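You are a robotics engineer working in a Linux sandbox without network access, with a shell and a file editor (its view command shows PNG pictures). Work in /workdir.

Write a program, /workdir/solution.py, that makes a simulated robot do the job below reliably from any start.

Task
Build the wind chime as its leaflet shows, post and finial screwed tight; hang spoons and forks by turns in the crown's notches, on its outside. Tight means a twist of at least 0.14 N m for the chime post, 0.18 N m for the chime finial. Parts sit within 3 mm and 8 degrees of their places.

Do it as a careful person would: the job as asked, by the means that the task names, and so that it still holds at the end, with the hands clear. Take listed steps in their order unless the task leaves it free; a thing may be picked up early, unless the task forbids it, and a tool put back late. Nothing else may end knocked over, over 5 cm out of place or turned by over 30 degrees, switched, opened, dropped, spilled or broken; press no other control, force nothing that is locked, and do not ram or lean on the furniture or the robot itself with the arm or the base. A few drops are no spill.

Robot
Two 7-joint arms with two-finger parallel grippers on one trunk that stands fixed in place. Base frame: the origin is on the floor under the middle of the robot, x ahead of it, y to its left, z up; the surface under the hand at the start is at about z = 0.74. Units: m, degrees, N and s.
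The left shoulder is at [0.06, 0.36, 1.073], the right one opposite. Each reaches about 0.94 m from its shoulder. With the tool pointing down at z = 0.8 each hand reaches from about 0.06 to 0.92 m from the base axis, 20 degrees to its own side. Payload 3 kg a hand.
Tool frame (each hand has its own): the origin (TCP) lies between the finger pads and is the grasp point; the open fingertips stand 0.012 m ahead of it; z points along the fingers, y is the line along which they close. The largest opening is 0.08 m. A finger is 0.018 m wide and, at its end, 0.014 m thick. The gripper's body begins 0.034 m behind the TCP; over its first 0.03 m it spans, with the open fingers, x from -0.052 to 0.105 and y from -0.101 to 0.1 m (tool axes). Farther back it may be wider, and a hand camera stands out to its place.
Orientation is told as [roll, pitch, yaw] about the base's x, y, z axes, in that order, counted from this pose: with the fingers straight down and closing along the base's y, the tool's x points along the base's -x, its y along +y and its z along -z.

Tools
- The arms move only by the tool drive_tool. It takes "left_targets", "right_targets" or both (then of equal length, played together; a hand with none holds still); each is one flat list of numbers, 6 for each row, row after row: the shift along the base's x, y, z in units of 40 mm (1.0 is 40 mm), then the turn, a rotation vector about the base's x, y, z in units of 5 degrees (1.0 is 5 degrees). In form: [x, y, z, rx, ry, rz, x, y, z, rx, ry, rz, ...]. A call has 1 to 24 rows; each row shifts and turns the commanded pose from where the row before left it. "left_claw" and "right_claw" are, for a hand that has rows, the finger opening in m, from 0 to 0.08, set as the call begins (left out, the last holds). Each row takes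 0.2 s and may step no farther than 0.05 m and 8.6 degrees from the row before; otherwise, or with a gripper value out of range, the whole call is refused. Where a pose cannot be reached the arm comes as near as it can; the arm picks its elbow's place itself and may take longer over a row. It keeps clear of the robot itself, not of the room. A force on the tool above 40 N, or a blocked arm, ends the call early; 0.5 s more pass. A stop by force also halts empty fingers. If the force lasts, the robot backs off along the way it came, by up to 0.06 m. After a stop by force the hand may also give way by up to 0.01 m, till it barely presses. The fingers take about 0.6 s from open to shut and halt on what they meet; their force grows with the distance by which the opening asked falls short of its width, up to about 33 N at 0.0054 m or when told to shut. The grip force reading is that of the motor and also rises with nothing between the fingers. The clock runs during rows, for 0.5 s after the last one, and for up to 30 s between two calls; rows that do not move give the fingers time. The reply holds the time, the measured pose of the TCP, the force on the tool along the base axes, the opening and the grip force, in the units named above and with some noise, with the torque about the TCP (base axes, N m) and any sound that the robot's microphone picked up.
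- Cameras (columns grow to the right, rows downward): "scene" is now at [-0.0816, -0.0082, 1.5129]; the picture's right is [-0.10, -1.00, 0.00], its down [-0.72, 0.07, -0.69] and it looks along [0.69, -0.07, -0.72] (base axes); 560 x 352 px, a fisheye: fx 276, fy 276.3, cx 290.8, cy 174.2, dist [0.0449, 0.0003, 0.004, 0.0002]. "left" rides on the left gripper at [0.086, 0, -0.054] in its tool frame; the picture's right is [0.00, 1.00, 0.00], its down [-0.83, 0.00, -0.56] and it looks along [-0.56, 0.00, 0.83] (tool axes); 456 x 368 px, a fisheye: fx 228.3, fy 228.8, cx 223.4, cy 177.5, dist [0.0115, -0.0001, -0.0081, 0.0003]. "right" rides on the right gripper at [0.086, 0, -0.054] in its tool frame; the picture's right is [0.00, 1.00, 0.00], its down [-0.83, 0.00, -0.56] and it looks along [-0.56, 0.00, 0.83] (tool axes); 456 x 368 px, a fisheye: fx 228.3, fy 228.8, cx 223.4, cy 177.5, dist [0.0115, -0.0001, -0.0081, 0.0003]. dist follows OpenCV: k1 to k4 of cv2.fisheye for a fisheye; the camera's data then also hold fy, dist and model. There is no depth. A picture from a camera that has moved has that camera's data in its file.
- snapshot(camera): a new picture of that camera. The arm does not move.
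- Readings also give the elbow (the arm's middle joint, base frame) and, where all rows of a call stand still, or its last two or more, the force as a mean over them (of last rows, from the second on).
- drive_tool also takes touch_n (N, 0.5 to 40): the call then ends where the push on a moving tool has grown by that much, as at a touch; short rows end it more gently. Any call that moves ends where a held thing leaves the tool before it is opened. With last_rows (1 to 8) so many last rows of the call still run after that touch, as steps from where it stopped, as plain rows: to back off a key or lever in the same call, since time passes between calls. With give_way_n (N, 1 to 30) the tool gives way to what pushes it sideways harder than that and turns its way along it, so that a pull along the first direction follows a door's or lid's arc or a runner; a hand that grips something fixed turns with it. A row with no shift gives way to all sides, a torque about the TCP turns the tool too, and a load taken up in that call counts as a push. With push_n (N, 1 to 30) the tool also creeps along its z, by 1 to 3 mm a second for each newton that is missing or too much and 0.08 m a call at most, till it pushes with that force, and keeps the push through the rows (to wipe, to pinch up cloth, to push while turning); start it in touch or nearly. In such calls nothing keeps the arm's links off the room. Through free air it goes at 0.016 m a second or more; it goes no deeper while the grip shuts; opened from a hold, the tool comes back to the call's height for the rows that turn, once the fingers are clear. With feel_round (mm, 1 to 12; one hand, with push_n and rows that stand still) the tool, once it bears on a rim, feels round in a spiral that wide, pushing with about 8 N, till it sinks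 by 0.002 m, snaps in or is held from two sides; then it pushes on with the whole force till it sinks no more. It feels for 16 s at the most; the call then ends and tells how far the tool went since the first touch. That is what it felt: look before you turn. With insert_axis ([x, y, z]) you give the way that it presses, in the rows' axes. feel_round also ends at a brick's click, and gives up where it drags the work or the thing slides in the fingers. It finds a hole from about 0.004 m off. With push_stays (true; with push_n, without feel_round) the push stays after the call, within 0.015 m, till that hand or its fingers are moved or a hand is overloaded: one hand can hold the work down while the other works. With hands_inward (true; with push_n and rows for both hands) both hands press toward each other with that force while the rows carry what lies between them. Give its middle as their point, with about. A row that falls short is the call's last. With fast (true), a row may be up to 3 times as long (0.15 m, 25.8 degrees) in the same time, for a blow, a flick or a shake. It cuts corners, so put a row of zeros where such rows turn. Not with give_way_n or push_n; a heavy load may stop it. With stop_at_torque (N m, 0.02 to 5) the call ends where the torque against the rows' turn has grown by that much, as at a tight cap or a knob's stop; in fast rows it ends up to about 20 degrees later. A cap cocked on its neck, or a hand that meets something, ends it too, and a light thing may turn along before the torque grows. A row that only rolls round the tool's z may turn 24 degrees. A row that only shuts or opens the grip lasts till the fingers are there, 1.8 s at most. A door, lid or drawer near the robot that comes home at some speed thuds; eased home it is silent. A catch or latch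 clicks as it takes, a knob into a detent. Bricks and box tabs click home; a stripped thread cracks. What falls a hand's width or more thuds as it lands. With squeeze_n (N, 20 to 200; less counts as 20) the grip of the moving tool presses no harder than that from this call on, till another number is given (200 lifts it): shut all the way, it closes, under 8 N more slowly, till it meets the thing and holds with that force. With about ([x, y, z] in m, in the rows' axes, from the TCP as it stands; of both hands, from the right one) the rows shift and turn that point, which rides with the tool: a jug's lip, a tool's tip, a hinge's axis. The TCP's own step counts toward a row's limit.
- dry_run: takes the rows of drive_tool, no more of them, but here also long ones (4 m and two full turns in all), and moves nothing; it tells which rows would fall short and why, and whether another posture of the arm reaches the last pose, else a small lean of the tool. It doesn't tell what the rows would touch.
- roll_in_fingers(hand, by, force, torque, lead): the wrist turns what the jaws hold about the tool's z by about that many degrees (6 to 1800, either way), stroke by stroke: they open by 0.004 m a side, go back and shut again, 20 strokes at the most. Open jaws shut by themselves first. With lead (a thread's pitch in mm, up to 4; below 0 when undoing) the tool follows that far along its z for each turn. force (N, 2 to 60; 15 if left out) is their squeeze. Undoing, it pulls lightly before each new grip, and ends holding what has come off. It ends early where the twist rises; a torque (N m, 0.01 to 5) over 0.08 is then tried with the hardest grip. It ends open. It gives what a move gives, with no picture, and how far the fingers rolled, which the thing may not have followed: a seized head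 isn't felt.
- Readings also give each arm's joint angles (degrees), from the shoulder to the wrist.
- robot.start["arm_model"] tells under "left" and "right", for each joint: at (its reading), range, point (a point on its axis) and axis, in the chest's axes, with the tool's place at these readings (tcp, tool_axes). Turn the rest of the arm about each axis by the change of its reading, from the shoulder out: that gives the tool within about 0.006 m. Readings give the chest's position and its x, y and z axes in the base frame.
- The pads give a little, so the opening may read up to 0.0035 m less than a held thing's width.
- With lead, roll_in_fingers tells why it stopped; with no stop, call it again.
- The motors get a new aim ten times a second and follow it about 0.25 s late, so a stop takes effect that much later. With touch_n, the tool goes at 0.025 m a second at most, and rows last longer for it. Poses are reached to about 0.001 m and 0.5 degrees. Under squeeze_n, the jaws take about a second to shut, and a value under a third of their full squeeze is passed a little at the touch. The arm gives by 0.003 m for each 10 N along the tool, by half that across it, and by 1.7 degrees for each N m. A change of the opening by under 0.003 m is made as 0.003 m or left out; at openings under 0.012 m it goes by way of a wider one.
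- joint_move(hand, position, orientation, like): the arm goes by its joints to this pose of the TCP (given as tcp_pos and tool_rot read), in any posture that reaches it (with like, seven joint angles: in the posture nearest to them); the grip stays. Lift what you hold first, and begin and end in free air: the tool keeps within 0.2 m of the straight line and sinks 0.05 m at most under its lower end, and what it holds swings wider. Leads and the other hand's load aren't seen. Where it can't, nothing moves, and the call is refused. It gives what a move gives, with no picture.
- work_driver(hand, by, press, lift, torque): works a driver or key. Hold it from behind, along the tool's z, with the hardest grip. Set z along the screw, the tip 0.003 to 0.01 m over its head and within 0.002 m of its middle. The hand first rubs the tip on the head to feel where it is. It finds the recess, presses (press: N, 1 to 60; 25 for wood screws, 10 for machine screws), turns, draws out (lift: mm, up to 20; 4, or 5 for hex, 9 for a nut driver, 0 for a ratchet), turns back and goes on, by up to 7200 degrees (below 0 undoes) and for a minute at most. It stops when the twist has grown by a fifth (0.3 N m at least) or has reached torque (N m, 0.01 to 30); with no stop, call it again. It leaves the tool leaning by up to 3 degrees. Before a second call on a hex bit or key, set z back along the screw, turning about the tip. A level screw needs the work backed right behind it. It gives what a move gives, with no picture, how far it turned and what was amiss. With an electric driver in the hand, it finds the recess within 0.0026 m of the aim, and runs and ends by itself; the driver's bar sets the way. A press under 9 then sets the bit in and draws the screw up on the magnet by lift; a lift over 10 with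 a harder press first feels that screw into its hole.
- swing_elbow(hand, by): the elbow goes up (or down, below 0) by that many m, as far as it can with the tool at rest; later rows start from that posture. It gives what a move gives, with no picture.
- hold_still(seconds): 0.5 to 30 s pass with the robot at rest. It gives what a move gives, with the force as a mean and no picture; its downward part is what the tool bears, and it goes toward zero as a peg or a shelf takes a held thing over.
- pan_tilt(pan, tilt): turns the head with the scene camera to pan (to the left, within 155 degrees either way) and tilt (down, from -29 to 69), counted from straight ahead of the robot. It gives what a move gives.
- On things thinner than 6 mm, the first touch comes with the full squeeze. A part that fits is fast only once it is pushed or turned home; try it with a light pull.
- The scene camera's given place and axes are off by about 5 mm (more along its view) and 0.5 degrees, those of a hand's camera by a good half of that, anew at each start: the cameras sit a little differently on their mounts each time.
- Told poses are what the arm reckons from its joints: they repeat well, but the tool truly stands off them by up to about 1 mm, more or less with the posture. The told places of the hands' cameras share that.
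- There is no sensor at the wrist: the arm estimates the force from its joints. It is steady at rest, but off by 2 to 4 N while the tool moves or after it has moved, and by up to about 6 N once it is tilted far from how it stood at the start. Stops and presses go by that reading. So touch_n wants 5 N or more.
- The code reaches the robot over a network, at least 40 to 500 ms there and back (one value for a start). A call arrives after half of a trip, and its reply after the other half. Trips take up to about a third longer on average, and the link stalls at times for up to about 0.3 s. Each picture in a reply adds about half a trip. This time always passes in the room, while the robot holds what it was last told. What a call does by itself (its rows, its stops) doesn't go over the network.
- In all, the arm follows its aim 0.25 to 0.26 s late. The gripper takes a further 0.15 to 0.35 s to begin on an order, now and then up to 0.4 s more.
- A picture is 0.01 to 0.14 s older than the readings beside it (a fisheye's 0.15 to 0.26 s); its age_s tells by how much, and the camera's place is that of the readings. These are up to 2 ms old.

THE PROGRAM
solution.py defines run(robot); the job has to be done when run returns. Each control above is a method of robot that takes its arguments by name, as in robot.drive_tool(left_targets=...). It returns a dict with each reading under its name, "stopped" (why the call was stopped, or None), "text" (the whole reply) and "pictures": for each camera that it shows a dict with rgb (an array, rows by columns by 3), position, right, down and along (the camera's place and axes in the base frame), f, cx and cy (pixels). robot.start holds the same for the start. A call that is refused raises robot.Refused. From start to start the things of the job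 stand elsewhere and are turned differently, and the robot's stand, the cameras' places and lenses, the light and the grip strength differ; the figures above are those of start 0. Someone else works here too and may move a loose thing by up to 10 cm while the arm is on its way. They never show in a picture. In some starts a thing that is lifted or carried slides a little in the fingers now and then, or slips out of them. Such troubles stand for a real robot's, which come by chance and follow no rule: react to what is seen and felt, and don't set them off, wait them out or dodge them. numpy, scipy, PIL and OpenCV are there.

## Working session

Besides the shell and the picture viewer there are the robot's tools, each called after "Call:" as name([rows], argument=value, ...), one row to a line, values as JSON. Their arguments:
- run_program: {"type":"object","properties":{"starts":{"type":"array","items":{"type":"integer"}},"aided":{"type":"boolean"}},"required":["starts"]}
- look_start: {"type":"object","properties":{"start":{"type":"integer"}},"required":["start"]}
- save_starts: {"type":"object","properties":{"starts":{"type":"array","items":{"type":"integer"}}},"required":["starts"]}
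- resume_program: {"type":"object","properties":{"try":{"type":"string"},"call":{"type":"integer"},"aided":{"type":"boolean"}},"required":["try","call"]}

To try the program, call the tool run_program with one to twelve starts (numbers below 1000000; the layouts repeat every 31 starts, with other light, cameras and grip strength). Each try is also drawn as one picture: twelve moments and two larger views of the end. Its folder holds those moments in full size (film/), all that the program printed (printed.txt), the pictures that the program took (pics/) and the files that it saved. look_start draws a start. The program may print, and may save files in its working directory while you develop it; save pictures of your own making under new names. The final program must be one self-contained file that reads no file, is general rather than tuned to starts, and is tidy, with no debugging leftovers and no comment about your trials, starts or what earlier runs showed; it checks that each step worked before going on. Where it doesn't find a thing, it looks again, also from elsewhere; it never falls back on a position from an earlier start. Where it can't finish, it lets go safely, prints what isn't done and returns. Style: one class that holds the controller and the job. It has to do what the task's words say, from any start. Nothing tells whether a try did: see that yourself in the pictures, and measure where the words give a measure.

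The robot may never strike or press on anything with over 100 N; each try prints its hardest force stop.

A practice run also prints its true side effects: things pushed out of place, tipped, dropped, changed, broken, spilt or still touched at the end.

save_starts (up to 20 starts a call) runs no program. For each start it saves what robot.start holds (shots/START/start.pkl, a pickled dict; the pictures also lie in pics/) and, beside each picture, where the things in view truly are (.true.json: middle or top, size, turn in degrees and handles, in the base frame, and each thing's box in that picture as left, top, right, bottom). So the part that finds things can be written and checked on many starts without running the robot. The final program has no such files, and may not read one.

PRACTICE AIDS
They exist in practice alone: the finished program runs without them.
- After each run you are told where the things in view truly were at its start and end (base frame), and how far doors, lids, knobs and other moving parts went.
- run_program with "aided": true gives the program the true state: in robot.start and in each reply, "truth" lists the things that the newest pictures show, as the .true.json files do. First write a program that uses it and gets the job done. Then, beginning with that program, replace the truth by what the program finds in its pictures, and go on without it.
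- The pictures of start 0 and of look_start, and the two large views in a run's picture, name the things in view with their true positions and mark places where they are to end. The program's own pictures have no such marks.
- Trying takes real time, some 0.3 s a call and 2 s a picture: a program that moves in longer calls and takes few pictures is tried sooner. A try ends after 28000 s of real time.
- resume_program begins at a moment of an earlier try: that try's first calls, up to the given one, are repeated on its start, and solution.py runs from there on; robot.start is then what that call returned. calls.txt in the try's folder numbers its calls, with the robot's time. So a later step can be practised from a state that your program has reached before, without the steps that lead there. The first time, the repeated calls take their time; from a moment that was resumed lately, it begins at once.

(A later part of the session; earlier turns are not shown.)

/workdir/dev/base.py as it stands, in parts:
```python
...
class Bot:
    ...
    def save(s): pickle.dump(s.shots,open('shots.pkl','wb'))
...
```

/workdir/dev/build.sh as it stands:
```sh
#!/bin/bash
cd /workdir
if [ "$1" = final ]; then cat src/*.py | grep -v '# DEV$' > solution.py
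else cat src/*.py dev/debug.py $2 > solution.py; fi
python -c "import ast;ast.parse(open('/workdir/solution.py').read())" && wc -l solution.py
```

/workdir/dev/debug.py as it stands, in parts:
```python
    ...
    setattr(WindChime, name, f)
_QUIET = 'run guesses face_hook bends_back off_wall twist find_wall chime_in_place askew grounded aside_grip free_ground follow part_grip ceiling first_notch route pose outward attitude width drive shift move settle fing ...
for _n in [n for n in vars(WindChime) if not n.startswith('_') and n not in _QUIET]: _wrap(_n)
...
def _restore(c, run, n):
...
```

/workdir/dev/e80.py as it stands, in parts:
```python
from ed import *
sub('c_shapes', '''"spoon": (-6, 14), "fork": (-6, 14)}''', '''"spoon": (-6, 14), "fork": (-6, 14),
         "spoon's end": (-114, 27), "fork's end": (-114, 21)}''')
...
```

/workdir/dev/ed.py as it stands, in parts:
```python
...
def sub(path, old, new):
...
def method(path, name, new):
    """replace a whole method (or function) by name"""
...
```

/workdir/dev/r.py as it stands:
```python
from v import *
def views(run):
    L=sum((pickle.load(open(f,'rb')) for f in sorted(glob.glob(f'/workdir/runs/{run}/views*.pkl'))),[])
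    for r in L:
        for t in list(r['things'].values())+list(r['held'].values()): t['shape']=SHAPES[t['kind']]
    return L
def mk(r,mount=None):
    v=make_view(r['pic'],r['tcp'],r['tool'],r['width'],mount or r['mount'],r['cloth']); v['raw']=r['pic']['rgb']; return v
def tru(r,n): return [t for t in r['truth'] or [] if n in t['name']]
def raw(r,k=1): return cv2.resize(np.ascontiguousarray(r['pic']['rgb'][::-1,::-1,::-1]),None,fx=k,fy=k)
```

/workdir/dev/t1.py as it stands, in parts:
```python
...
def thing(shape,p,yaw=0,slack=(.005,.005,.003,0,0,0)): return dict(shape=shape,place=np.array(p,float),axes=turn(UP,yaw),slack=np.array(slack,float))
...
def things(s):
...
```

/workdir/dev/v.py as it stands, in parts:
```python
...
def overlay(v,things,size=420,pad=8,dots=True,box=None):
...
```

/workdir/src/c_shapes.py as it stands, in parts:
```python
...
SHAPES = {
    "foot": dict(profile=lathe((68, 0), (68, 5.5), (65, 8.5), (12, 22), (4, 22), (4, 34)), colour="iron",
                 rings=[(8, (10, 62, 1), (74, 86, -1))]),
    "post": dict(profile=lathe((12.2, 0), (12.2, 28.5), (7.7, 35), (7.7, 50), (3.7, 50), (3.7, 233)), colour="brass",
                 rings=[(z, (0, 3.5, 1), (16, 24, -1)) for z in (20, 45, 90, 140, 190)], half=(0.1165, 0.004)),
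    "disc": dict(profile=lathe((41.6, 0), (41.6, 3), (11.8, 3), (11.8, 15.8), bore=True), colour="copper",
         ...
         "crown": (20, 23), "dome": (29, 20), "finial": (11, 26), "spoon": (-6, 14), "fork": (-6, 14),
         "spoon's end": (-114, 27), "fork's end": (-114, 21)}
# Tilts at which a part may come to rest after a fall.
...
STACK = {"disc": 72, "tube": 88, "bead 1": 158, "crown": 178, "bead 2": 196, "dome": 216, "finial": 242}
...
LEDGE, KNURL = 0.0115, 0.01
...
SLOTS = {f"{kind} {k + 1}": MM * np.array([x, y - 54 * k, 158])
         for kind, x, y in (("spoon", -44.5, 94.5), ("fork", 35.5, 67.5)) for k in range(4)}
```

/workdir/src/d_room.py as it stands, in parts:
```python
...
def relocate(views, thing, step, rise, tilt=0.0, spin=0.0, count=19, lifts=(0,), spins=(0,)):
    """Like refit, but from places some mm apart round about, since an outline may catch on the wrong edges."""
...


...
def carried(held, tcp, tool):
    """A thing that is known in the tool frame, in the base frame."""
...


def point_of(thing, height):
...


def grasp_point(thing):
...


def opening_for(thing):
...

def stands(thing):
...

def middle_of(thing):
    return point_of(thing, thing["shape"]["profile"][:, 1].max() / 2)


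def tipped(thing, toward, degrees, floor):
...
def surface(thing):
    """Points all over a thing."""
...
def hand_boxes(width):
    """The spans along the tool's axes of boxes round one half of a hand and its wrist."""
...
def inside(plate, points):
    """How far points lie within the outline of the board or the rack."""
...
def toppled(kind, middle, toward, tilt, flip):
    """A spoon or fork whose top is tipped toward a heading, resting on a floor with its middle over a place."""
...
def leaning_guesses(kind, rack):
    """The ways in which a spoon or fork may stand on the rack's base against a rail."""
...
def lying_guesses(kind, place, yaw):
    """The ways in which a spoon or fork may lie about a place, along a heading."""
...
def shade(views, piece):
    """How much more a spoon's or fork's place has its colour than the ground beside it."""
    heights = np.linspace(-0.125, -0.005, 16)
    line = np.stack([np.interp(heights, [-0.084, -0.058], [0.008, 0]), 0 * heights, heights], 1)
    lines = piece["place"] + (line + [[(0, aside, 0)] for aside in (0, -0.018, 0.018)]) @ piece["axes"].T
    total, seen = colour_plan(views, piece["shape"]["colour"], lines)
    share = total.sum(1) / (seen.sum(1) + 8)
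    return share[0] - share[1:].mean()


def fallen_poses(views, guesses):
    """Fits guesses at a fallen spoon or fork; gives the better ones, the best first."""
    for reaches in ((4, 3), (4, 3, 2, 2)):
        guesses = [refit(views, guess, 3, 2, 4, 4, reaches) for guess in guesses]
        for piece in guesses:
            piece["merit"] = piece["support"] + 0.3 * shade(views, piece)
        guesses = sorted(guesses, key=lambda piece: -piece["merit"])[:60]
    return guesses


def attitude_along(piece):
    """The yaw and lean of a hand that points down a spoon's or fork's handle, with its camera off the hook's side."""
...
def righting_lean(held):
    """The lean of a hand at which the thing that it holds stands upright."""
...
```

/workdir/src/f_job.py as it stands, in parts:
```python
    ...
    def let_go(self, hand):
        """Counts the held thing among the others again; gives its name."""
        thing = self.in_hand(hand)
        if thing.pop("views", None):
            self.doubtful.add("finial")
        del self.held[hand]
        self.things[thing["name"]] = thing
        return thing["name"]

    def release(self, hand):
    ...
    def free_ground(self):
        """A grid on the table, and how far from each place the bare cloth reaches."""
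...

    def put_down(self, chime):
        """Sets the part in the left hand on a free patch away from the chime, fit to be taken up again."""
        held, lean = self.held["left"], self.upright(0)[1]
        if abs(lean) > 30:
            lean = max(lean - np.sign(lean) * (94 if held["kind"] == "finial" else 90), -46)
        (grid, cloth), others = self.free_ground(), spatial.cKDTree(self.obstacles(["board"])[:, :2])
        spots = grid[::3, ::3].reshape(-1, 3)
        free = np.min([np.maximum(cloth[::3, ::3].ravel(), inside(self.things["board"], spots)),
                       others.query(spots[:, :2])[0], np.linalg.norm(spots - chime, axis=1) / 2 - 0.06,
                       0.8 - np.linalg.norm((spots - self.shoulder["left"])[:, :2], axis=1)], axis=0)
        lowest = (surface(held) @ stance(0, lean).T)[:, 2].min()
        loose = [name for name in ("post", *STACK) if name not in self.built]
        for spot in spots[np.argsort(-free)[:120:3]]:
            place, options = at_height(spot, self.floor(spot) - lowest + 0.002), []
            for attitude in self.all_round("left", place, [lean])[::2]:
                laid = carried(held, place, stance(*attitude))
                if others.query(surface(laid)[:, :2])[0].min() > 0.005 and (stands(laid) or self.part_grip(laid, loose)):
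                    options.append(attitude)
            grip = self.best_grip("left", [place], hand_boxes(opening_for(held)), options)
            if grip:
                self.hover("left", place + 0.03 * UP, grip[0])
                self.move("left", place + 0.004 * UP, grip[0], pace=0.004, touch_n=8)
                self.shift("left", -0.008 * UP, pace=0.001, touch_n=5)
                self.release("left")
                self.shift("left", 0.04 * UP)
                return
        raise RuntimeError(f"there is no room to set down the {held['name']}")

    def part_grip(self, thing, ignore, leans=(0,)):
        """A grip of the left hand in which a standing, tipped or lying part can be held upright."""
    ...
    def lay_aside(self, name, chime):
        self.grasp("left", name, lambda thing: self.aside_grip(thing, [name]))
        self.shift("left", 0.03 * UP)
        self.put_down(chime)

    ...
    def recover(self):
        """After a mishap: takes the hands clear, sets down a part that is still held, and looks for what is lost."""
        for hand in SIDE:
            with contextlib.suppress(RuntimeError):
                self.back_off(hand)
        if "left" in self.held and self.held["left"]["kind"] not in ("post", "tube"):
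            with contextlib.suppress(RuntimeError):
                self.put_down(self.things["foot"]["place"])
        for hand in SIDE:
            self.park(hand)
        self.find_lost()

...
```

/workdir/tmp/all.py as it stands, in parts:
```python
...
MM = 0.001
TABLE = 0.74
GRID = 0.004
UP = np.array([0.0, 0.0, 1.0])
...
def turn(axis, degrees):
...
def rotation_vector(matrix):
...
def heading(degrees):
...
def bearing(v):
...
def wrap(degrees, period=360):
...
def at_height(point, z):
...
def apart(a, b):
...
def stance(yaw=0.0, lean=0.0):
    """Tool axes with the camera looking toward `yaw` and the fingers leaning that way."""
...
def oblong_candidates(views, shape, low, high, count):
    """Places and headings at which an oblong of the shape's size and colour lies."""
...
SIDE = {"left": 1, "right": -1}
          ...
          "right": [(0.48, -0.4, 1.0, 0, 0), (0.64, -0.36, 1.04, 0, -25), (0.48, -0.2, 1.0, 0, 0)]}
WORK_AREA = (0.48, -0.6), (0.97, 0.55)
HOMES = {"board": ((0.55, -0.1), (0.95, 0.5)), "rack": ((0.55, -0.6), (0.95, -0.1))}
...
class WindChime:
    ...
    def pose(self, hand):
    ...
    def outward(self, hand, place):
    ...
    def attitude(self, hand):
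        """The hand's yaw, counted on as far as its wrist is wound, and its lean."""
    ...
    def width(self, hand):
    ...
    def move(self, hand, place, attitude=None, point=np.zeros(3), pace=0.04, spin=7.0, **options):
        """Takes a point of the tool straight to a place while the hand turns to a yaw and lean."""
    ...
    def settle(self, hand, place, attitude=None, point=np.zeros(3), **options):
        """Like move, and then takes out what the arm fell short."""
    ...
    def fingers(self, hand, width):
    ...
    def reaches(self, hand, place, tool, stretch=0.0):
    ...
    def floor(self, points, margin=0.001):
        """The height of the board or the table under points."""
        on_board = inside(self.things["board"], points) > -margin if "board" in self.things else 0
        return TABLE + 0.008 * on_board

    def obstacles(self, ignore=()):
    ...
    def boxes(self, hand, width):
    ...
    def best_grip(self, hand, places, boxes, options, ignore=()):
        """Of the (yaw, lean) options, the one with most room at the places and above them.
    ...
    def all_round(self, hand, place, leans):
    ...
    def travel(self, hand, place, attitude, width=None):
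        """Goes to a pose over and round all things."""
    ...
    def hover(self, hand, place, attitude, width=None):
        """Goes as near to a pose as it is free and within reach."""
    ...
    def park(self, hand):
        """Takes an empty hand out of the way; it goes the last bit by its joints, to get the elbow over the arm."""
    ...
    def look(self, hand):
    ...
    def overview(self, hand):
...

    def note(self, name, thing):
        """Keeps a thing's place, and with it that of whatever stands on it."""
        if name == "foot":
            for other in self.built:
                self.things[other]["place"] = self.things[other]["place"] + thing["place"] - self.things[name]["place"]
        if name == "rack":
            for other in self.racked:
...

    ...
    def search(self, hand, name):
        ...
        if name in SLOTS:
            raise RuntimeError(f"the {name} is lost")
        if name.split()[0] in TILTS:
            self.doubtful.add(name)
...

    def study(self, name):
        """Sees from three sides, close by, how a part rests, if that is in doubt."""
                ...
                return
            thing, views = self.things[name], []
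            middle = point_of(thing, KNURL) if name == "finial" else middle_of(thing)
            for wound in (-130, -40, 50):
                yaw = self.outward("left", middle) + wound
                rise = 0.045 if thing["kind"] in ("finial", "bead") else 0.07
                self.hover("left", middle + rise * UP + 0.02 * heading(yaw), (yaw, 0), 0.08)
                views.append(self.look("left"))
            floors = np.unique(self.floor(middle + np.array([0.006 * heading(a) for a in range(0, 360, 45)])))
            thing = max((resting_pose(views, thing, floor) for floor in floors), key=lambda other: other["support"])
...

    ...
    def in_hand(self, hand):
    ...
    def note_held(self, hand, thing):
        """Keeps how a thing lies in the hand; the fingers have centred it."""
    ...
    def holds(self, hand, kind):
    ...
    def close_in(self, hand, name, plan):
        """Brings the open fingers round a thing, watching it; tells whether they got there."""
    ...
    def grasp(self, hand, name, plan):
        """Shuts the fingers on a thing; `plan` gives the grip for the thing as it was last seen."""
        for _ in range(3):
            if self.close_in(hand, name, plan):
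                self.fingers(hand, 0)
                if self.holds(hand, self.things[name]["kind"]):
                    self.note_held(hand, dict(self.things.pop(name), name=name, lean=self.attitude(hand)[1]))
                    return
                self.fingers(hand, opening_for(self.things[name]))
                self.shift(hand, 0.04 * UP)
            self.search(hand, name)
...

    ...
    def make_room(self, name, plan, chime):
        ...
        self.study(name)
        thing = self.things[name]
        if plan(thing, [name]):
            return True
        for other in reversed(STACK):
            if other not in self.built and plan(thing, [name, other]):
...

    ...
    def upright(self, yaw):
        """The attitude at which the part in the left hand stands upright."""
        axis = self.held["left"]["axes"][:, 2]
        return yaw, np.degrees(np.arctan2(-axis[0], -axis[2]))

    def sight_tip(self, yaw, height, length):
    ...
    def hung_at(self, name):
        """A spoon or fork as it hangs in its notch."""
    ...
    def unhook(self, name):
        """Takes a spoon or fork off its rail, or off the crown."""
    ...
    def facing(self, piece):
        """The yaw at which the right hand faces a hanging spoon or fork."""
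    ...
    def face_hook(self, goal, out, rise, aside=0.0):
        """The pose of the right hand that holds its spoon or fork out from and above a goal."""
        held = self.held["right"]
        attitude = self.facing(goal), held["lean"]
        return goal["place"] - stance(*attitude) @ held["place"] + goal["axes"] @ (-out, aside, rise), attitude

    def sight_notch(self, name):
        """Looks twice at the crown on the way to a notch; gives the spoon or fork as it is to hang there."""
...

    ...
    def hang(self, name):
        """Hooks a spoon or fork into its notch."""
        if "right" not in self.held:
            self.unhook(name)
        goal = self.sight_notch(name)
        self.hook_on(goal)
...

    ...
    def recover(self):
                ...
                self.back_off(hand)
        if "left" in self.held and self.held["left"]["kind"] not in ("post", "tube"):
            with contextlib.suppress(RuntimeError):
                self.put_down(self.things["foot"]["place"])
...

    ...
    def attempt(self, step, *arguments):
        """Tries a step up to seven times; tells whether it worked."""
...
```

```bash
cd /workdir/dev; cat > e81.py <<'EOF'
from ed import *
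sub('d_room', '''def middle_of(thing):
    return point_of(thing, thing["shape"]["profile"][:, 1].max() / 2)
''', '''def middle_of(thing):
    profile = thing["shape"].get("profile")
    return point_of(thing, -thing["shape"]["half"][0] if profile is None else profile[:, 1].max() / 2)
''')
sub('d_room', '''def fallen_poses(views, guesses):
    """Fits guesses at a fallen spoon or fork; gives the better ones, the best first."""
''', '''def fallen_poses(views, guesses):
    """Fits guesses at a fallen spoon or fork; gives the best for each of a few places, the best first."""
''')
sub('d_room', '''[:60]
    return guesses
''', '''[:60]
    return [piece for k, piece in enumerate(guesses)
            if all(apart(middle_of(piece), middle_of(better)) > 0.03 for better in guesses[:k])]
''')
sub('e_robot', '''        """The height of the board or the table under points."""
        on_board = inside(self.things["board"], points) > -margin if "board" in self.things else 0
        return TABLE + 0.008 * on_board
''', '''        """The height of the table, the board or the rack's base under points."""
        return TABLE + sum(height * (inside(self.things[name], points) > -margin)
                           for name, height in (("board", 0.008), ("rack", 0.01)) if name in self.things)
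''')
sub('e_robot', '''            raise RuntimeError(f"the {name} is lost")
''', '''            return self.find_fallen(name)
''')
sub('e_robot', '''    def note(self, name, thing):''', '''    def look_round(self, hand, place):
        """Three views of what lies under a place, from round about it."""
        views = []
        for wound in (-130, -40, 50):
            yaw = self.outward(hand, place) + SIDE[hand] * wound
            self.hover(hand, place + 0.02 * heading(yaw), (yaw, 0), 0.08)
            views.append(self.look(hand))
        return views

    def note(self, name, thing):''')
sub('e_robot', '''            thing, views = self.things[name], []
            middle = point_of(thing, KNURL) if name == "finial" else middle_of(thing)
            for wound in (-130, -40, 50):
                yaw = self.outward("left", middle) + wound
                rise = 0.045 if thing["kind"] in ("finial", "bead") else 0.07
                self.hover("left", middle + rise * UP + 0.02 * heading(yaw), (yaw, 0), 0.08)
                views.append(self.look("left"))
''', '''            thing = self.things[name]
            middle = point_of(thing, KNURL) if name == "finial" else middle_of(thing)
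            views = self.look_round("left", middle + (0.045 if thing["kind"] in ("finial", "bead") else 0.07) * UP)
''')
sub('e_robot', '''    def study(self, name):''', '''    def fallen_pieces(self, views, name, middle, reach):
        """How a spoon or fork may have come to rest within some reach of a place, the likeliest first."""
        kind = name.split()[0]
        guesses = list(leaning_guesses(kind, self.things["rack"]))
        for place, yaw, _ in oblong_candidates(views, SHAPES[kind], middle[:2] - reach, middle[:2] + reach, 4):
            guesses += lying_guesses(kind, at_height(place, self.floor(place)), yaw)
        guesses = [guess for guess in guesses if apart(middle_of(guess), middle) < 1.5 * reach]
        return [piece for piece in fallen_poses(views, guesses)
                if all(np.linalg.norm(middle_of(piece) - middle_of(self.things[other])) > 0.02 for other in self.racked)]

    def find_fallen(self, name):
        """Finds a spoon or fork that hangs nowhere: first round where it was, then all over the table."""
        middle = at_height(middle_of(self.things[name]), TABLE)
        self.things[name] = toppled(name.split()[0], middle, 0, 90, 0)
        for reach in (0.2, 0.5):
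            views = self.look_round("right", at_height(middle, 0.97)) if reach < 0.5 else self.overview("right")
            for guess in self.fallen_pieces(views, name, middle, reach)[:3]:
                print("  guess", middle_of(guess), round(guess["merit"], 2), attitude_along(guess))  # DEV
                self.things[name] = guess
                close = self.look_round("right", middle_of(guess) + 0.09 * UP)
                for piece in self.fallen_pieces(close, name, middle_of(guess), 0.04)[:1]:
                    print("  fallen", middle_of(piece), round(piece["merit"], 2), attitude_along(piece))  # DEV
                    self.things[name] = piece
                    if piece["merit"] > 0.5:
                        return
        self.things[name] = toppled(name.split()[0], middle, 0, 90, 0)
        raise RuntimeError(f"the {name} is not to be found")

    def study(self, name):''')
sub('e_robot', '''WORK_AREA = ''', '''# Where the hands pass a spoon or fork to each other, and the heading from the right hand to the left.
MEETING, ACROSS = np.array([0.55, -0.08, 1.1]), 100
WORK_AREA = ''')

sub('f_job', '''            if self.close_in(hand, name, plan):
                self.fingers(hand, 0)
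                if self.holds(hand, self.things[name]["kind"]):
                    self.note_held(hand, dict(self.things.pop(name), name=name, lean=self.attitude(hand)[1]))
''', '''            if self.close_in(hand, name, plan):
                if "fallen" in self.things[name]:
                    self.shift(hand, -0.006 * UP, pace=0.0006, touch_n=5)
                self.fingers(hand, 0)
                if self.holds(hand, self.things[name]["kind"]):
                    self.note_held(hand, dict(self.things.pop(name), name=name))
''')
sub('f_job', '''        axis = self.held["left"]["axes"][:, 2]
        return yaw, np.degrees(np.arctan2(-axis[0], -axis[2]))
''', '''        return yaw, righting_lean(self.held["left"])
''')
method('f_job', 'unhook', '''
    def piece_grip(self, name, piece):
        """A grip of the right hand on a spoon's or fork's handle: lengthwise, or across it if it has fallen."""
        yaw, lean = attitude_along(piece)
        options = [(yaw + wound, lean + more) for wound in (0, 360) for more in (0, 4, 8, 12, 18, 24)]
        shifts = [np.zeros(3)]
        if "fallen" in piece:
            options = [(yaw + 180 * k, lean) for k in range(-1, 4) for lean in range(-40, 25, 8)]
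            shifts = [MM * piece["axes"] @ (x, 0, z) for z in (-6, -13, -20) for x in (0, 4, -4)]
        for shift in shifts:
            grip = self.best_grip("right", [grasp_point(piece) + shift], hand_boxes(opening_for(piece)), options, [name])
            if grip:
                return grip[0], grip[1] + shift
        return None

    def take_piece(self, name):
        """Takes a spoon or fork off its rail or the crown, or picks it up where it fell."""
        hand, rack = "right", self.things["rack"]
        self.grasp(hand, name, lambda piece: self.piece_grip(name, piece))
        self.racked.discard(name)
        self.shift(hand, 0.016 * UP, pace=0.004)
        if "fallen" in self.held[hand]:
            return self.draw_out(hand)
        self.shift(hand, -0.022 * heading(self.attitude(hand)[0]), pace=0.005)
        self.shift(hand, 0.04 * UP, pace=0.02)
        (tcp, tool), along = self.pose(hand), rack["axes"][:, 1]
        end = tcp + (0.16 - (tcp - rack["place"]) @ along) * along
        if inside(rack, tcp) > 0 and self.reaches(hand, end, tool):
            if self.room(hand, self.boxes(hand, 0.015), end, tool, self.obstacles()) > 0.008:
                self.move(hand, end)

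    def draw_out(self, hand):
        """Draws a held thing out from under whatever is over it."""
        (tcp, tool), boxes, points = self.pose(hand), self.boxes(hand, self.width(hand)), self.obstacles()

        def merit(way):
            path = [*np.linspace(0.3 * way, way, 4), *(way + rise * UP for rise in np.arange(0.02, 0.25, 0.02))]
            room = min(self.room(hand, boxes, tcp + step, tool, points) for step in path)
            return min(room, 0.008) * self.reaches(hand, tcp + way + 0.1 * UP, tool) - 0.02 * np.linalg.norm(way)

        self.shift(hand, max((far * heading(a) for far in (0, 0.03, 0.06, 0.1) for a in range(0, 360, 30)), key=merit))

    def hand_over(self, giver, taker, kind, attitude):
        """Passes a spoon or fork to the other hand, which takes it by the handle or by the end, as `kind` says."""
        piece, tool, views = dict(self.in_hand(giver), kind=kind), stance(*attitude), []
        aside = SIDE[taker] * 0.08 * heading(ACROSS)
        self.travel(taker, grasp_point(piece) - 0.08 * tool[:, 2] + aside, attitude, opening_for(piece))
        for offset in ((0, 0.03, -0.055), (0, 0, -0.035)):
            self.move(taker, grasp_point(piece) + tool @ offset, attitude)
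            views.append(self.look(taker))
        seen = relocate(views, piece, 2, 2, 3, 3, 7)
        print("  passed", ((grasp_point(seen) - grasp_point(piece)) * 1000).round(1), rotation_vector(seen["axes"] @ piece["axes"].T).round(1), round(seen["support"], 2))  # DEV
        piece = seen if seen["support"] > 0.4 else piece
        if self.settle(taker, grasp_point(piece), pace=0.004, touch_n=8):
            self.fingers(taker, 0)
        if self.holds(taker, kind):
            del self.held[giver]
            self.note_held(taker, piece)
        empty = giver if taker in self.held else taker
        self.fingers(empty, 0.045)
        self.shift(empty, -0.08 * self.pose(empty)[1][:, 2], pace=0.02)
        self.shift(empty, SIDE[empty] * 0.08 * heading(ACROSS), pace=0.03)
        if empty == taker:
            raise RuntimeError(f"the {taker} hand misses the {piece['name']}")

    def regrip(self, name):
        """Has the left hand hold a spoon or fork by its end while the right takes it more nearly lengthwise."""
        kind = name.split()[0]
        if "right" in self.held:
            slant = righting_lean(self.held["right"])
            spread = max(75 - abs(slant), 70 if slant > 0 else 34)
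            self.travel("right", MEETING, (ACROSS - 180, -spread / 2) if slant > 0 else (ACROSS, spread / 2))
            self.hand_over("right", "left", kind + "'s end", (ACROSS - 180, spread / 2))
        held = self.held["left"]
        self.move("left", MEETING, (ACROSS - 180, min(righting_lean(held) % 360 / 2, 60)), held["place"])
        yaw, lean = attitude_along(self.in_hand("left"))
        self.hand_over("left", "right", kind, (wrap(yaw), np.clip(lean, -60, 60)))
        self.park("left")

    def held_lengthwise(self):
        """Tells whether the right hand holds a spoon or fork so that it can hang it on the crown."""
        held = self.held.get("right")
        return held is not None and held["axes"][1, 1] > 0 and -5 < righting_lean(held) < 30
''')
sub('f_job', '''        attitude = self.facing(goal), held["lean"]
''', '''        attitude = self.facing(goal), np.clip(righting_lean(held), 0, 26)
''')
sub('f_job', '''    def sight_notch(self, name):''', '''    def carry_round(self, goal):
        """Carries the held spoon or fork round the crown toward a goal, so that it would not fall far."""
        crown = self.things["crown"]["place"]
        middle = self.outward("right", crown) + 45
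        first, last = middle + wrap(bearing(crown - self.pose("right")[0]) - middle), middle + wrap(self.facing(goal) - middle)
        for yaw in np.linspace(first, last, int(abs(last - first) / 40 + 0.5), endpoint=False):
            swing = turn(UP, yaw - last)
            passed = dict(goal, place=crown + swing @ (goal["place"] - crown), axes=swing @ goal["axes"])
            self.hover("right", *self.face_hook(passed, 0.035, 0.025))

    def sight_notch(self, name):''')
sub('f_job', '''        if "right" not in self.held:
            self.unhook(name)
''', '''        if not self.held:
            self.take_piece(name)
        for _ in range(3):
            if not self.held_lengthwise():
                self.regrip(name)
        if not self.held_lengthwise():
            raise RuntimeError(f"the {name} stays askew in the fingers")
        self.carry_round(self.hung_at(name))
''')
sub('f_job', '''        if "left" in self.held and self.held["left"]["kind"] not in ("post", "tube"):
''', '''        if "left" in self.held and self.held["left"]["name"] not in ("post", "tube", *SLOTS):
''')
EOF
python e81.py; grep -n 'lean"\]' ../src/*.py; cat > x4.py <<'EOF'
import os
def _script(c):
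    run, n, name = _CASE
    _restore(c, run, n)
    for step in (c.recover, lambda: c.hang(name), lambda: c.park('right')):
        c.attempt(step)
EOF
cd ..; (echo "_CASE=('036_start56',701,'spoon 4')"; cat dev/x4.py) > tmp/x.py; dev/build.sh dev tmp/x.py; sed -n 699,703p runs/036_start56/calls.txt | cut -c1-120
```

```text
2058 solution.py
699 1554.3 s drive_tool
700 1559.3 s drive_tool
701 1563.8 s drive_tool
702 1565.2 s drive_tool
703 1568.5 s drive_tool
```

Call:
resume_program(try="036_start56", call=701, aided=true)

```text
start 56: the program ran to its end; ended at 2689 s after 426 calls; force stops 0; side effects: none; picture: runs/038_start56/film.png
truly, at the start (base frame, m): chime foot middle [0.824, -0.085, 0.757], turned -128.0 degrees; clapper disc middle [0.6, 0.336, 0.753], turned 51.0 degrees; copper tube middle [0.775, 0.265, 0.783], turned -90.0 degrees; chime bead middle [0.691, 0.367, 0.75], turned -118.0 degrees; copper crown middle [0.8, 0.14, 0.757], turned -90.0 degrees; chime bead middle [0.6, 0.234, 0.758], turned 2.0 degrees; chime dome middle [0.677, 0.189, 0.761], turned -8.0 degrees; chime spoon middle [0.663, -0.264, 0.831], turned -91.0 degrees; chime fork middle [0.742, -0.293, 0.831], turned -91.0 degrees; chime spoon middle [0.662, -0.318, 0.831], turned -91.0 degrees; chime fork middle [0.741, -0.347, 0.831], turned -91.0 degrees; chime spoon middle [0.661, -0.372, 0.831], turned -91.0 degrees; chime fork middle [0.741, -0.401, 0.831], turned -91.0 degrees; chime spoon middle [0.66, -0.426, 0.831], turned -91.0 degrees; chime fork middle [0.74, -0.455, 0.831], turned -91.0 degrees; chime post middle [0.845, 0.265, 0.864], turned -90.0 degrees
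truly, at the end (base frame, m): chime foot middle [0.606, -0.032, 0.757], turned -178.0 degrees; clapper disc middle [0.607, -0.033, 0.82], turned 2.0 degrees; copper tube middle [0.606, -0.033, 0.863], turned 180.0 degrees; chime bead middle [0.607, -0.033, 0.908], turned -160.0 degrees; copper crown middle [0.606, -0.032, 0.927], turned -104.0 degrees; chime bead middle [0.606, -0.032, 0.946], turned -31.0 degrees; chime dome middle [0.607, -0.033, 0.969], turned -25.0 degrees; chime spoon middle [0.539, -0.015, 0.884], turned -104.0 degrees; chime fork middle [0.742, -0.293, 0.831], turned -91.0 degrees; chime spoon middle [0.589, -0.099, 0.884], turned -14.0 degrees; chime fork middle [0.741, -0.347, 0.831], turned -91.0 degrees; chime spoon middle [0.675, -0.048, 0.884], turned 76.0 degrees; chime fork middle [0.741, -0.401, 0.831], turned -91.0 degrees; chime spoon middle [0.606, -0.278, 0.751], turned 114.0 degrees; chime fork middle [0.74, -0.455, 0.831], turned -91.0 degrees; chime post middle [0.606, -0.032, 0.878], turned -162.0 degrees
Trouble: the spoon 4 could not be grasped
Trouble: the spoon 4 could not be grasped
Trouble: the spoon 4 could not be grasped
Trouble: the spoon 4 could not be grasped
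Trouble: the spoon 4 could not be grasped
Trouble: the spoon 4 could not be grasped
Trouble: the spoon 4 could not be grasped

END cpu 217
```

```bash
cd /workdir; grep -v "^      \." runs/038_start56/log.txt | grep -v " view " | head -40 | cut -c1-170; cat > dev/t81.py <<'EOF'
from r import *
L=views(sys.argv[1]); ks=[int(a) for a in sys.argv[2:]]
save([raw(L[k]) for k in ks],3)
EOF
cd dev; python t81.py 038_start56 5 6 7
```

```text
#0 recover
 #0 back_off left
 #0 back_off right
 #0 park left
 #0 park right
 #4 find_lost
  #4 find_hanging spoon 4
   #4 facing .
   #8 seen_hanging spoon 4 .
  hung [-0.      3.0578  1.8571] [0.0253 0.0146 0.9996] 0.24
   #9 facing .
   #13 seen_hanging spoon 4 .
  hung [-0.      0.7354 -1.4326] [-0.0267  0.0044  0.9996] 0.12
  #14 search right spoon 4
   #14 find_fallen spoon 4
    #14 look_round right [0.6276, -0.2762, 0.97]
    #21 fallen_pieces spoon 4 [0.6276, -0.2762, 0.74] 0.2
  guess [ 0.6066 -0.2772  0.746 ] 0.97 (np.float64(-155.86410407736196), np.float64(79.71863422078867))
    #21 look_round right [0.6066, -0.2772, 0.836]
    #30 fallen_pieces spoon 4 [0.6066, -0.2772, 0.746] 0.04
  fallen [ 0.6066 -0.2776  0.7453] 0.97 (np.float64(-156.02382670773426), np.float64(79.99484100600301))
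#30 hang spoon 4
 #30 take_piece spoon 4
  #30 grasp right spoon 4 .
   #30 close_in right spoon 4 .
    #30 study spoon 4
    #30 piece_grip spoon 4 .
   #30 search right spoon 4
    #30 find_fallen spoon 4
     #30 look_round right [0.6066, -0.2776, 0.97]
     #38 fallen_pieces spoon 4 [0.6066, -0.2776, 0.74] 0.2
  guess [ 0.6063 -0.2774  0.7463] 1.01 (np.float64(-155.9132675790231), np.float64(79.42915962285592))
     #38 look_round right [0.6063, -0.2774, 0.8363]
     #47 fallen_pieces spoon 4 [0.6063, -0.2774, 0.7463] 0.04
  fallen [ 0.6066 -0.2776  0.745 ] 0.94 (np.float64(-156.00161156314587), np.float64(79.87231292726943))
   #47 close_in right spoon 4 .
    #47 study spoon 4
    #47 piece_grip spoon 4 .
   #47 search right spoon 4
    #47 find_fallen spoon 4
```

View /workdir/tmp/a.png

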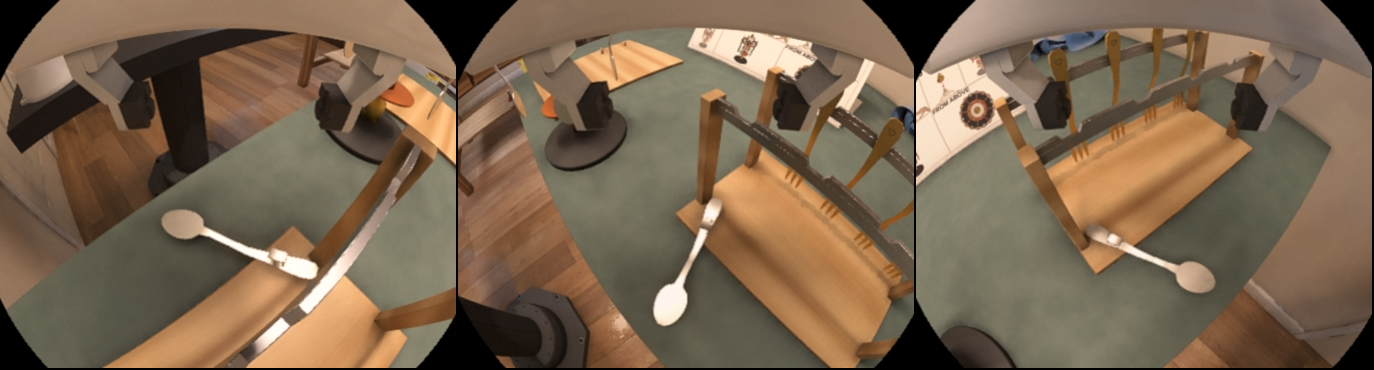

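```bash
cd /workdir/dev; cat > e82.py <<'EOF'
from ed import *
sub('c_shapes', '''"spoon's end": (-114, 27), "fork's end": (-114, 21)}''', '''"spoon's end": (-108, 27), "fork's end": (-108, 21)}''')
sub('f_job', '''        self.things[thing["name"]] = thing
''', '''        self.things[thing["name"]] = dict(thing, kind=thing["name"].split()[0])
''')
method('f_job', 'put_down', '''
    def put_down(self, hand, chime):
        """Sets what a hand holds on a free patch away from the chime, fit to be taken up again."""
        held = self.held[hand]
        name, lean = held["name"], righting_lean(held)
        if abs(lean) > 30:
            lean = max(lean - np.sign(lean) * (94 if name == "finial" else 90), -46)
        (grid, cloth), others = self.free_ground(), spatial.cKDTree(self.obstacles(["board"])[:, :2])
        ground = np.maximum(cloth, inside(self.things["board"], grid))
        spots = grid[::3, ::3].reshape(-1, 3)
        free = np.min([ground[::3, ::3].ravel(), others.query(spots[:, :2])[0], np.linalg.norm(spots - chime, axis=1) / 2 - 0.06,
                       0.8 - np.linalg.norm((spots - self.shoulder[hand])[:, :2], axis=1)], axis=0)
        lowest = (surface(held) @ stance(0, lean).T)[:, 2].min()
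        loose = [other for other in ("post", *STACK) if other not in self.built]

        def lies_well(laid):
            points = surface(laid)[:, :2]
            if others.query(points)[0].min() < 0.005:
                return False
            if name in SLOTS:
                on_ground = ndimage.map_coordinates(ground, (points - grid[0, 0, :2]).T / GRID, order=1).min() > 0.005
                return on_ground and self.piece_grip(name, dict(laid, kind=name.split()[0]))
            return stands(laid) or self.part_grip(laid, loose)

        for spot in spots[np.argsort(-free)[:120:3]]:
            place = at_height(spot, self.floor(spot) - lowest + 0.002)
            options = [way for way in self.all_round(hand, place, [lean])[::2] if lies_well(carried(held, place, stance(*way)))]
            grip = self.best_grip(hand, [place], hand_boxes(opening_for(held)), options)
            if grip:
                self.hover(hand, place + 0.03 * UP, grip[0])
                self.move(hand, place + 0.004 * UP, grip[0], pace=0.004, touch_n=8)
                self.shift(hand, -0.008 * UP, pace=0.001, touch_n=5)
                self.release(hand)
                self.shift(hand, 0.04 * UP)
                return
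        raise RuntimeError(f"there is no room to set down the {name}")
''')
s=open('../src/f_job.py').read()
s=s.replace('self.put_down(chime)','self.put_down("left", chime)').replace('self.put_down(self.things["foot"]["place"])','self.put_down("left", self.things["foot"]["place"])')
open('../src/f_job.py','w').write(s)
sub('f_job', '''    def take_piece(self, name):
        """Takes a spoon or fork off its rail or the crown, or picks it up where it fell."""
        hand, rack = "right", self.things["rack"]
        self.grasp(hand, name, lambda piece: self.piece_grip(name, piece))
        self.racked.discard(name)
        self.shift(hand, 0.016 * UP, pace=0.004)
        if "fallen" in self.held[hand]:
            return self.draw_out(hand)
''', '''    def pick_up(self, name):
        """Picks up a fallen spoon or fork by its handle; if that is hemmed in, first lays it elsewhere by its end."""
        for kind in (name.split()[0], name.split()[0] + "'s end"):
            if self.piece_grip(name, dict(self.things[name], kind=kind)):
                self.things[name]["kind"] = kind
                self.grasp("right", name, lambda piece: self.piece_grip(name, piece))
                self.shift("right", 0.012 * UP, pace=0.004)
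                self.draw_out("right")
                if "end" in self.held["right"]["kind"]:
                    self.put_down("right", self.things["foot"]["place"])
                    self.find_fallen(name)
                return
        raise RuntimeError(f"the {name} is out of reach")

    def unhook(self, name):
        """Takes a spoon or fork off the crown, or off its rail and along that out of the rack."""
        hand, rack = "right", self.things["rack"]
        self.grasp(hand, name, lambda piece: self.piece_grip(name, piece))
        self.racked.discard(name)
        self.shift(hand, 0.016 * UP, pace=0.004)
''')
sub('f_job', '''        if not self.held:
            self.take_piece(name)
        for _ in range(3):
            if not self.held_lengthwise():
                self.regrip(name)
        if not self.held_lengthwise():
            raise RuntimeError(f"the {name} stays askew in the fingers")
''', '''        for _ in range(6):
            if self.held_lengthwise():
                break
            (self.regrip if self.held else self.pick_up if "fallen" in self.things[name] else self.unhook)(name)
        else:
            raise RuntimeError(f"the {name} stays askew in the fingers")
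''')
EOF
python e82.py; sed -i "s/_QUIET = 'run /_QUIET = 'run piece_grip held_lengthwise facing /" debug.py; cd ..; dev/build.sh dev tmp/x.py
```

```text
2077 solution.py
```

Call:
resume_program(try="036_start56", call=701, aided=true)

```text
start 56: the program ran to its end; ended at 1753 s after 81 calls; force stops 0; side effects: chime spoon3 on the floor; picture: runs/039_start56/film.png
truly, at the start (base frame, m): chime foot middle [0.824, -0.085, 0.757], turned -128.0 degrees; clapper disc middle [0.6, 0.336, 0.753], turned 51.0 degrees; copper tube middle [0.775, 0.265, 0.783], turned -90.0 degrees; chime bead middle [0.691, 0.367, 0.75], turned -118.0 degrees; copper crown middle [0.8, 0.14, 0.757], turned -90.0 degrees; chime bead middle [0.6, 0.234, 0.758], turned 2.0 degrees; chime dome middle [0.677, 0.189, 0.761], turned -8.0 degrees; chime spoon middle [0.663, -0.264, 0.831], turned -91.0 degrees; chime fork middle [0.742, -0.293, 0.831], turned -91.0 degrees; chime spoon middle [0.662, -0.318, 0.831], turned -91.0 degrees; chime fork middle [0.741, -0.347, 0.831], turned -91.0 degrees; chime spoon middle [0.661, -0.372, 0.831], turned -91.0 degrees; chime fork middle [0.741, -0.401, 0.831], turned -91.0 degrees; chime spoon middle [0.66, -0.426, 0.831], turned -91.0 degrees; chime fork middle [0.74, -0.455, 0.831], turned -91.0 degrees; chime post middle [0.845, 0.265, 0.864], turned -90.0 degrees
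truly, at the end (base frame, m): chime foot middle [0.606, -0.032, 0.757], turned -178.0 degrees; clapper disc middle [0.607, -0.033, 0.82], turned 2.0 degrees; copper tube middle [0.606, -0.033, 0.863], turned 180.0 degrees; chime bead middle [0.607, -0.033, 0.908], turned -160.0 degrees; copper crown middle [0.606, -0.032, 0.927], turned -104.0 degrees; chime bead middle [0.606, -0.032, 0.946], turned -31.0 degrees; chime dome middle [0.607, -0.033, 0.969], turned -25.0 degrees; chime spoon middle [0.539, -0.015, 0.884], turned -104.0 degrees; chime fork middle [0.742, -0.293, 0.831], turned -91.0 degrees; chime spoon middle [0.589, -0.099, 0.884], turned -14.0 degrees; chime fork middle [0.741, -0.347, 0.831], turned -91.0 degrees; chime spoon middle [0.675, -0.048, 0.884], turned 76.0 degrees; chime fork middle [0.741, -0.401, 0.831], turned -91.0 degrees; chime spoon middle [0.299, -0.463, 0.005], turned 165.0 degrees; chime fork middle [0.74, -0.455, 0.831], turned -91.0 degrees; chime post middle [0.606, -0.032, 0.878], turned -162.0 degrees
Trouble: the spoon 4 is out of reach
Trouble: the spoon 4 is out of reach
Trouble: the spoon 4 is out of reach
Trouble: the spoon 4 is out of reach
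Trouble: the spoon 4 is out of reach
Trouble: the spoon 4 is out of reach
Trouble: the spoon 4 is out of reach

END cpu 31
```

```bash
cd /workdir; sed -n '/ hang spoon 4/,$p' runs/039_start56/log.txt | grep -v " view " | head -75 | cut -c1-165
```

```text
#75 hang spoon 4
 #75 pick_up spoon 4
Trouble: the spoon 4 is out of reach
#75 recover
 #75 back_off left
 #75 back_off right
      .76 drive r t1744 [0.8417, -0.2541, 0.8511] [0.1, 0.4, -40.9] F [-0.5, 0.6, 0.4] Tz -0.04 w 0.0798 0.0 q 11 63 -7 52 7 66 46
      .77 drive r t1748 [0.8415, -0.254, 0.9007] [0.1, 0.4, -40.9] F [0.3, 0.1, -0.6] Tz -0.16 w 0.0798 0.0 q 11 59 -7 52 7 70 46
 #77 park left
 #77 park right
      .78 drive r t1751 [0.4997, -0.3402, 1.0692] [0.0, -0.2, -0.3] F [0.0, -1.1, -0.7] Tz 0.15 w 0.0798 0.0 q 10 -19 -7 139 -3 59 5
      .79 joint r t1753 [0.4198, -0.4502, 1.05] [0.0, -0.3, -0.3] F [1.8, 0.7, 0.3] Tz 0.07 w 0.0798 0.0 q -14 -30 0 152 0 58 -14
 #79 find_lost
#79 hang spoon 4
 #79 pick_up spoon 4
Trouble: the spoon 4 is out of reach
#79 recover
 #79 back_off left
 #79 back_off right
 #79 park left
 #79 park right
 #79 find_lost
#79 hang spoon 4
 #79 pick_up spoon 4
Trouble: the spoon 4 is out of reach
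#79 recover
 #79 back_off left
 #79 back_off right
 #79 park left
 #79 park right
 #79 find_lost
#79 hang spoon 4
 #79 pick_up spoon 4
Trouble: the spoon 4 is out of reach
#79 recover
 #79 back_off left
 #79 back_off right
 #79 park left
 #79 park right
 #79 find_lost
#79 hang spoon 4
 #79 pick_up spoon 4
Trouble: the spoon 4 is out of reach
#79 recover
 #79 back_off left
 #79 back_off right
 #79 park left
 #79 park right
 #79 find_lost
#79 hang spoon 4
 #79 pick_up spoon 4
Trouble: the spoon 4 is out of reach
#79 recover
 #79 back_off left
 #79 back_off right
 #79 park left
 #79 park right
 #79 find_lost
#79 hang spoon 4
 #79 pick_up spoon 4
Trouble: the spoon 4 is out of reach
#79 park right
```

View /workdir/runs/039_start56/film.png

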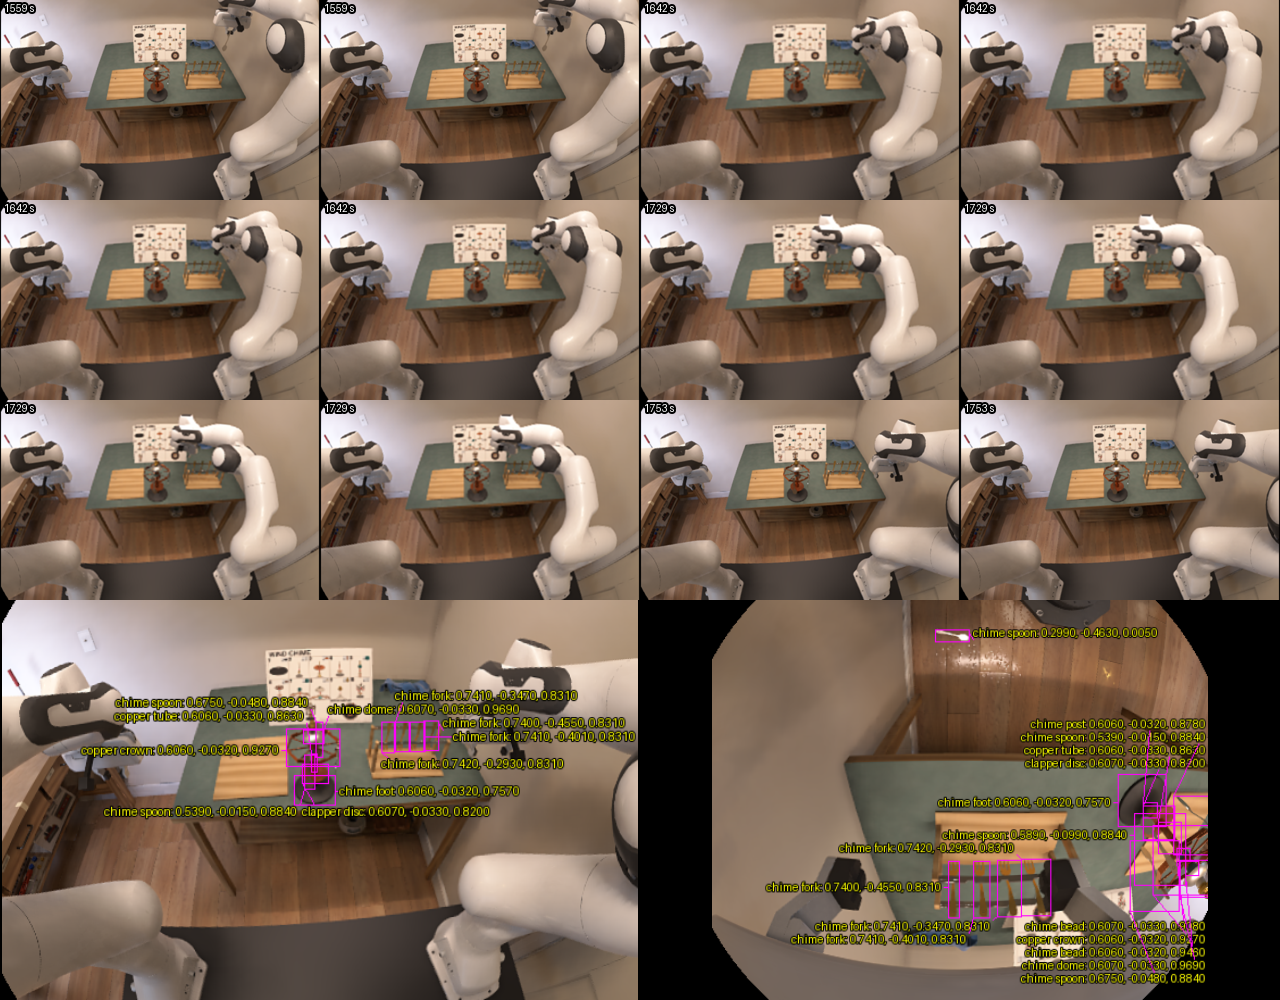

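```bash
cd /workdir; grep "guess\|  fallen\| view" runs/039_start56/log.txt | cut -c1-70 | tr '\n' ';' | sed 's/  */ /g; s/np.float64//g'; cd dev; cat > t82.py <<'EOF'
from r import *
L=views('039_start56'); V=[mk(r) for r in L[-3:]]; T=L[-1]['things']; p=T['spoon 4']; rack=T['rack']
G=list(leaning_guesses('spoon',rack)); m=middle_of(p)
for place,yaw,_ in oblong_candidates(V,SHAPES['spoon'],m[:2]-.04,m[:2]+.04,4): G+=lying_guesses('spoon',place,yaw)
b=fallen_poses(V,[g for g in G if apart(middle_of(g),m)<.06])[0]; print(b['support'],b['merit'],middle_of(b))
save([overlay(v,[b],size=330,pad=30) for v in V],3)
EOF
python t82.py
```

```text
 view 0; view 1; view 2; view 3; view 4; guess [ 0.7222 -0.4665 0.7582] 0.61 ((-94.93307208949804); view 5; view 6; view 7; fallen [ 0.6706 -0.4648 0.8188] 0.23 ((-182.9583643292410; guess [ 0.6877 -0.4626 0.8112] 0.59 ((-4.49620846490177),; view 8; view 9; view 10; fallen [ 0.6705 -0.4651 0.8187] 0.27 ((-176.1909269458765; guess [ 0.6883 -0.416 0.8116] 0.5 ((3.5254117594653707),; view 11; view 12; view 13; fallen [ 0.6727 -0.3607 0.8191] 0.24 ((-180.2116270023158; view 14; view 15; view 16; guess [ 0.9554 -0.2232 0.7409] 0.7 ((88.28970335295514), ; view 17; view 18; view 19; fallen [ 0.9488 -0.2229 0.745 ] 0.63 ((-266.0737550075322;0.48059546556221877 0.63221645 [ 0.9488 -0.2229  0.745 ]
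```

View /workdir/tmp/a.png

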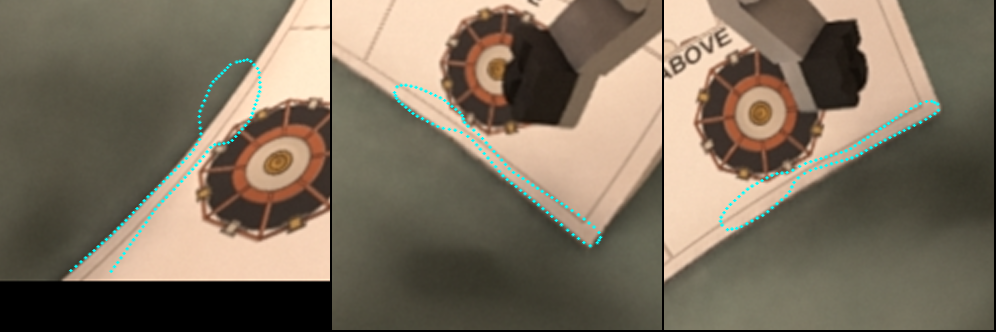

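```bash
cd /workdir/dev; cat > e83.py <<'EOF'
from ed import *
sub('d_room', 'return share[0] - share[1:].mean()', 'return share[0] - share[1:].max()')
sub('d_room', 'than the ground beside it', 'than the ground on either side')
sub('e_robot', '''        guesses = [guess for guess in guesses if apart(middle_of(guess), middle) < 1.5 * reach]
''', '''        guesses = [guess for guess in guesses
                   if apart(middle_of(guess), middle) < 1.5 * reach and apart(middle_of(guess), self.shoulder["right"]) < 0.83]
''')
EOF
python e83.py; cd ..; (echo "_CASE=('036_start56',715,'spoon 4')"; cat dev/x4.py) > tmp/x.py; dev/build.sh dev tmp/x.py
```

```text
2078 solution.py
```

Call:
resume_program(try="036_start56", call=715, aided=true)

```text
start 56: the program ran to its end; ended at 4569 s after 1297 calls; force stops 0; side effects: chime spoon3 on the floor; picture: runs/040_start56/film.png
truly, at the start (base frame, m): chime foot middle [0.824, -0.085, 0.757], turned -128.0 degrees; clapper disc middle [0.6, 0.336, 0.753], turned 51.0 degrees; copper tube middle [0.775, 0.265, 0.783], turned -90.0 degrees; chime bead middle [0.691, 0.367, 0.75], turned -118.0 degrees; copper crown middle [0.8, 0.14, 0.757], turned -90.0 degrees; chime bead middle [0.6, 0.234, 0.758], turned 2.0 degrees; chime dome middle [0.677, 0.189, 0.761], turned -8.0 degrees; chime spoon middle [0.663, -0.264, 0.831], turned -91.0 degrees; chime fork middle [0.742, -0.293, 0.831], turned -91.0 degrees; chime spoon middle [0.662, -0.318, 0.831], turned -91.0 degrees; chime fork middle [0.741, -0.347, 0.831], turned -91.0 degrees; chime spoon middle [0.661, -0.372, 0.831], turned -91.0 degrees; chime fork middle [0.741, -0.401, 0.831], turned -91.0 degrees; chime spoon middle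 [0.66, -0.426, 0.831], turned -91.0 degrees; chime fork middle [0.74, -0.455, 0.831], turned -91.0 degrees; chime post middle [0.845, 0.265, 0.864], turned -90.0 degrees
truly, at the end (base frame, m): chime foot middle [0.606, -0.032, 0.757], turned -178.0 degrees; clapper disc middle [0.607, -0.033, 0.82], turned 2.0 degrees; copper tube middle [0.606, -0.033, 0.863], turned 180.0 degrees; chime bead middle [0.607, -0.033, 0.908], turned -160.0 degrees; copper crown middle [0.606, -0.032, 0.927], turned -104.0 degrees; chime bead middle [0.606, -0.032, 0.946], turned -31.0 degrees; chime dome middle [0.607, -0.033, 0.969], turned -25.0 degrees; chime spoon middle [0.539, -0.015, 0.884], turned -104.0 degrees; chime fork middle [0.742, -0.293, 0.831], turned -91.0 degrees; chime spoon middle [0.589, -0.099, 0.884], turned -14.0 degrees; chime fork middle [0.741, -0.347, 0.831], turned -91.0 degrees; chime spoon middle [0.675, -0.048, 0.884], turned 76.0 degrees; chime fork middle [0.741, -0.401, 0.831], turned -91.0 degrees; chime spoon middle [0.32, -0.453, 0.005], turned -89.0 degrees; chime fork middle [0.74, -0.455, 0.831], turned -91.0 degrees; chime post middle [0.606, -0.032, 0.878], turned -162.0 degrees
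Trouble: the spoon 4 is not to be found
Trouble: the spoon 4 is not to be found
Trouble: the spoon 4 is not to be found
Trouble: the spoon 4 is not to be found
Trouble: the spoon 4 is not to be found
Trouble: the spoon 4 is not to be found
Trouble: the spoon 4 is not to be found
Trouble: the spoon 4 is not to be found
Trouble: the spoon 4 is not to be found
Trouble: the spoon 4 is not to be found
Trouble: the spoon 4 is not to be found
Trouble: the spoon 4 is not to be found
Trouble: the spoon 4 is not to be found
Trouble: the spoon 4 is not to be found

END cpu 441
```

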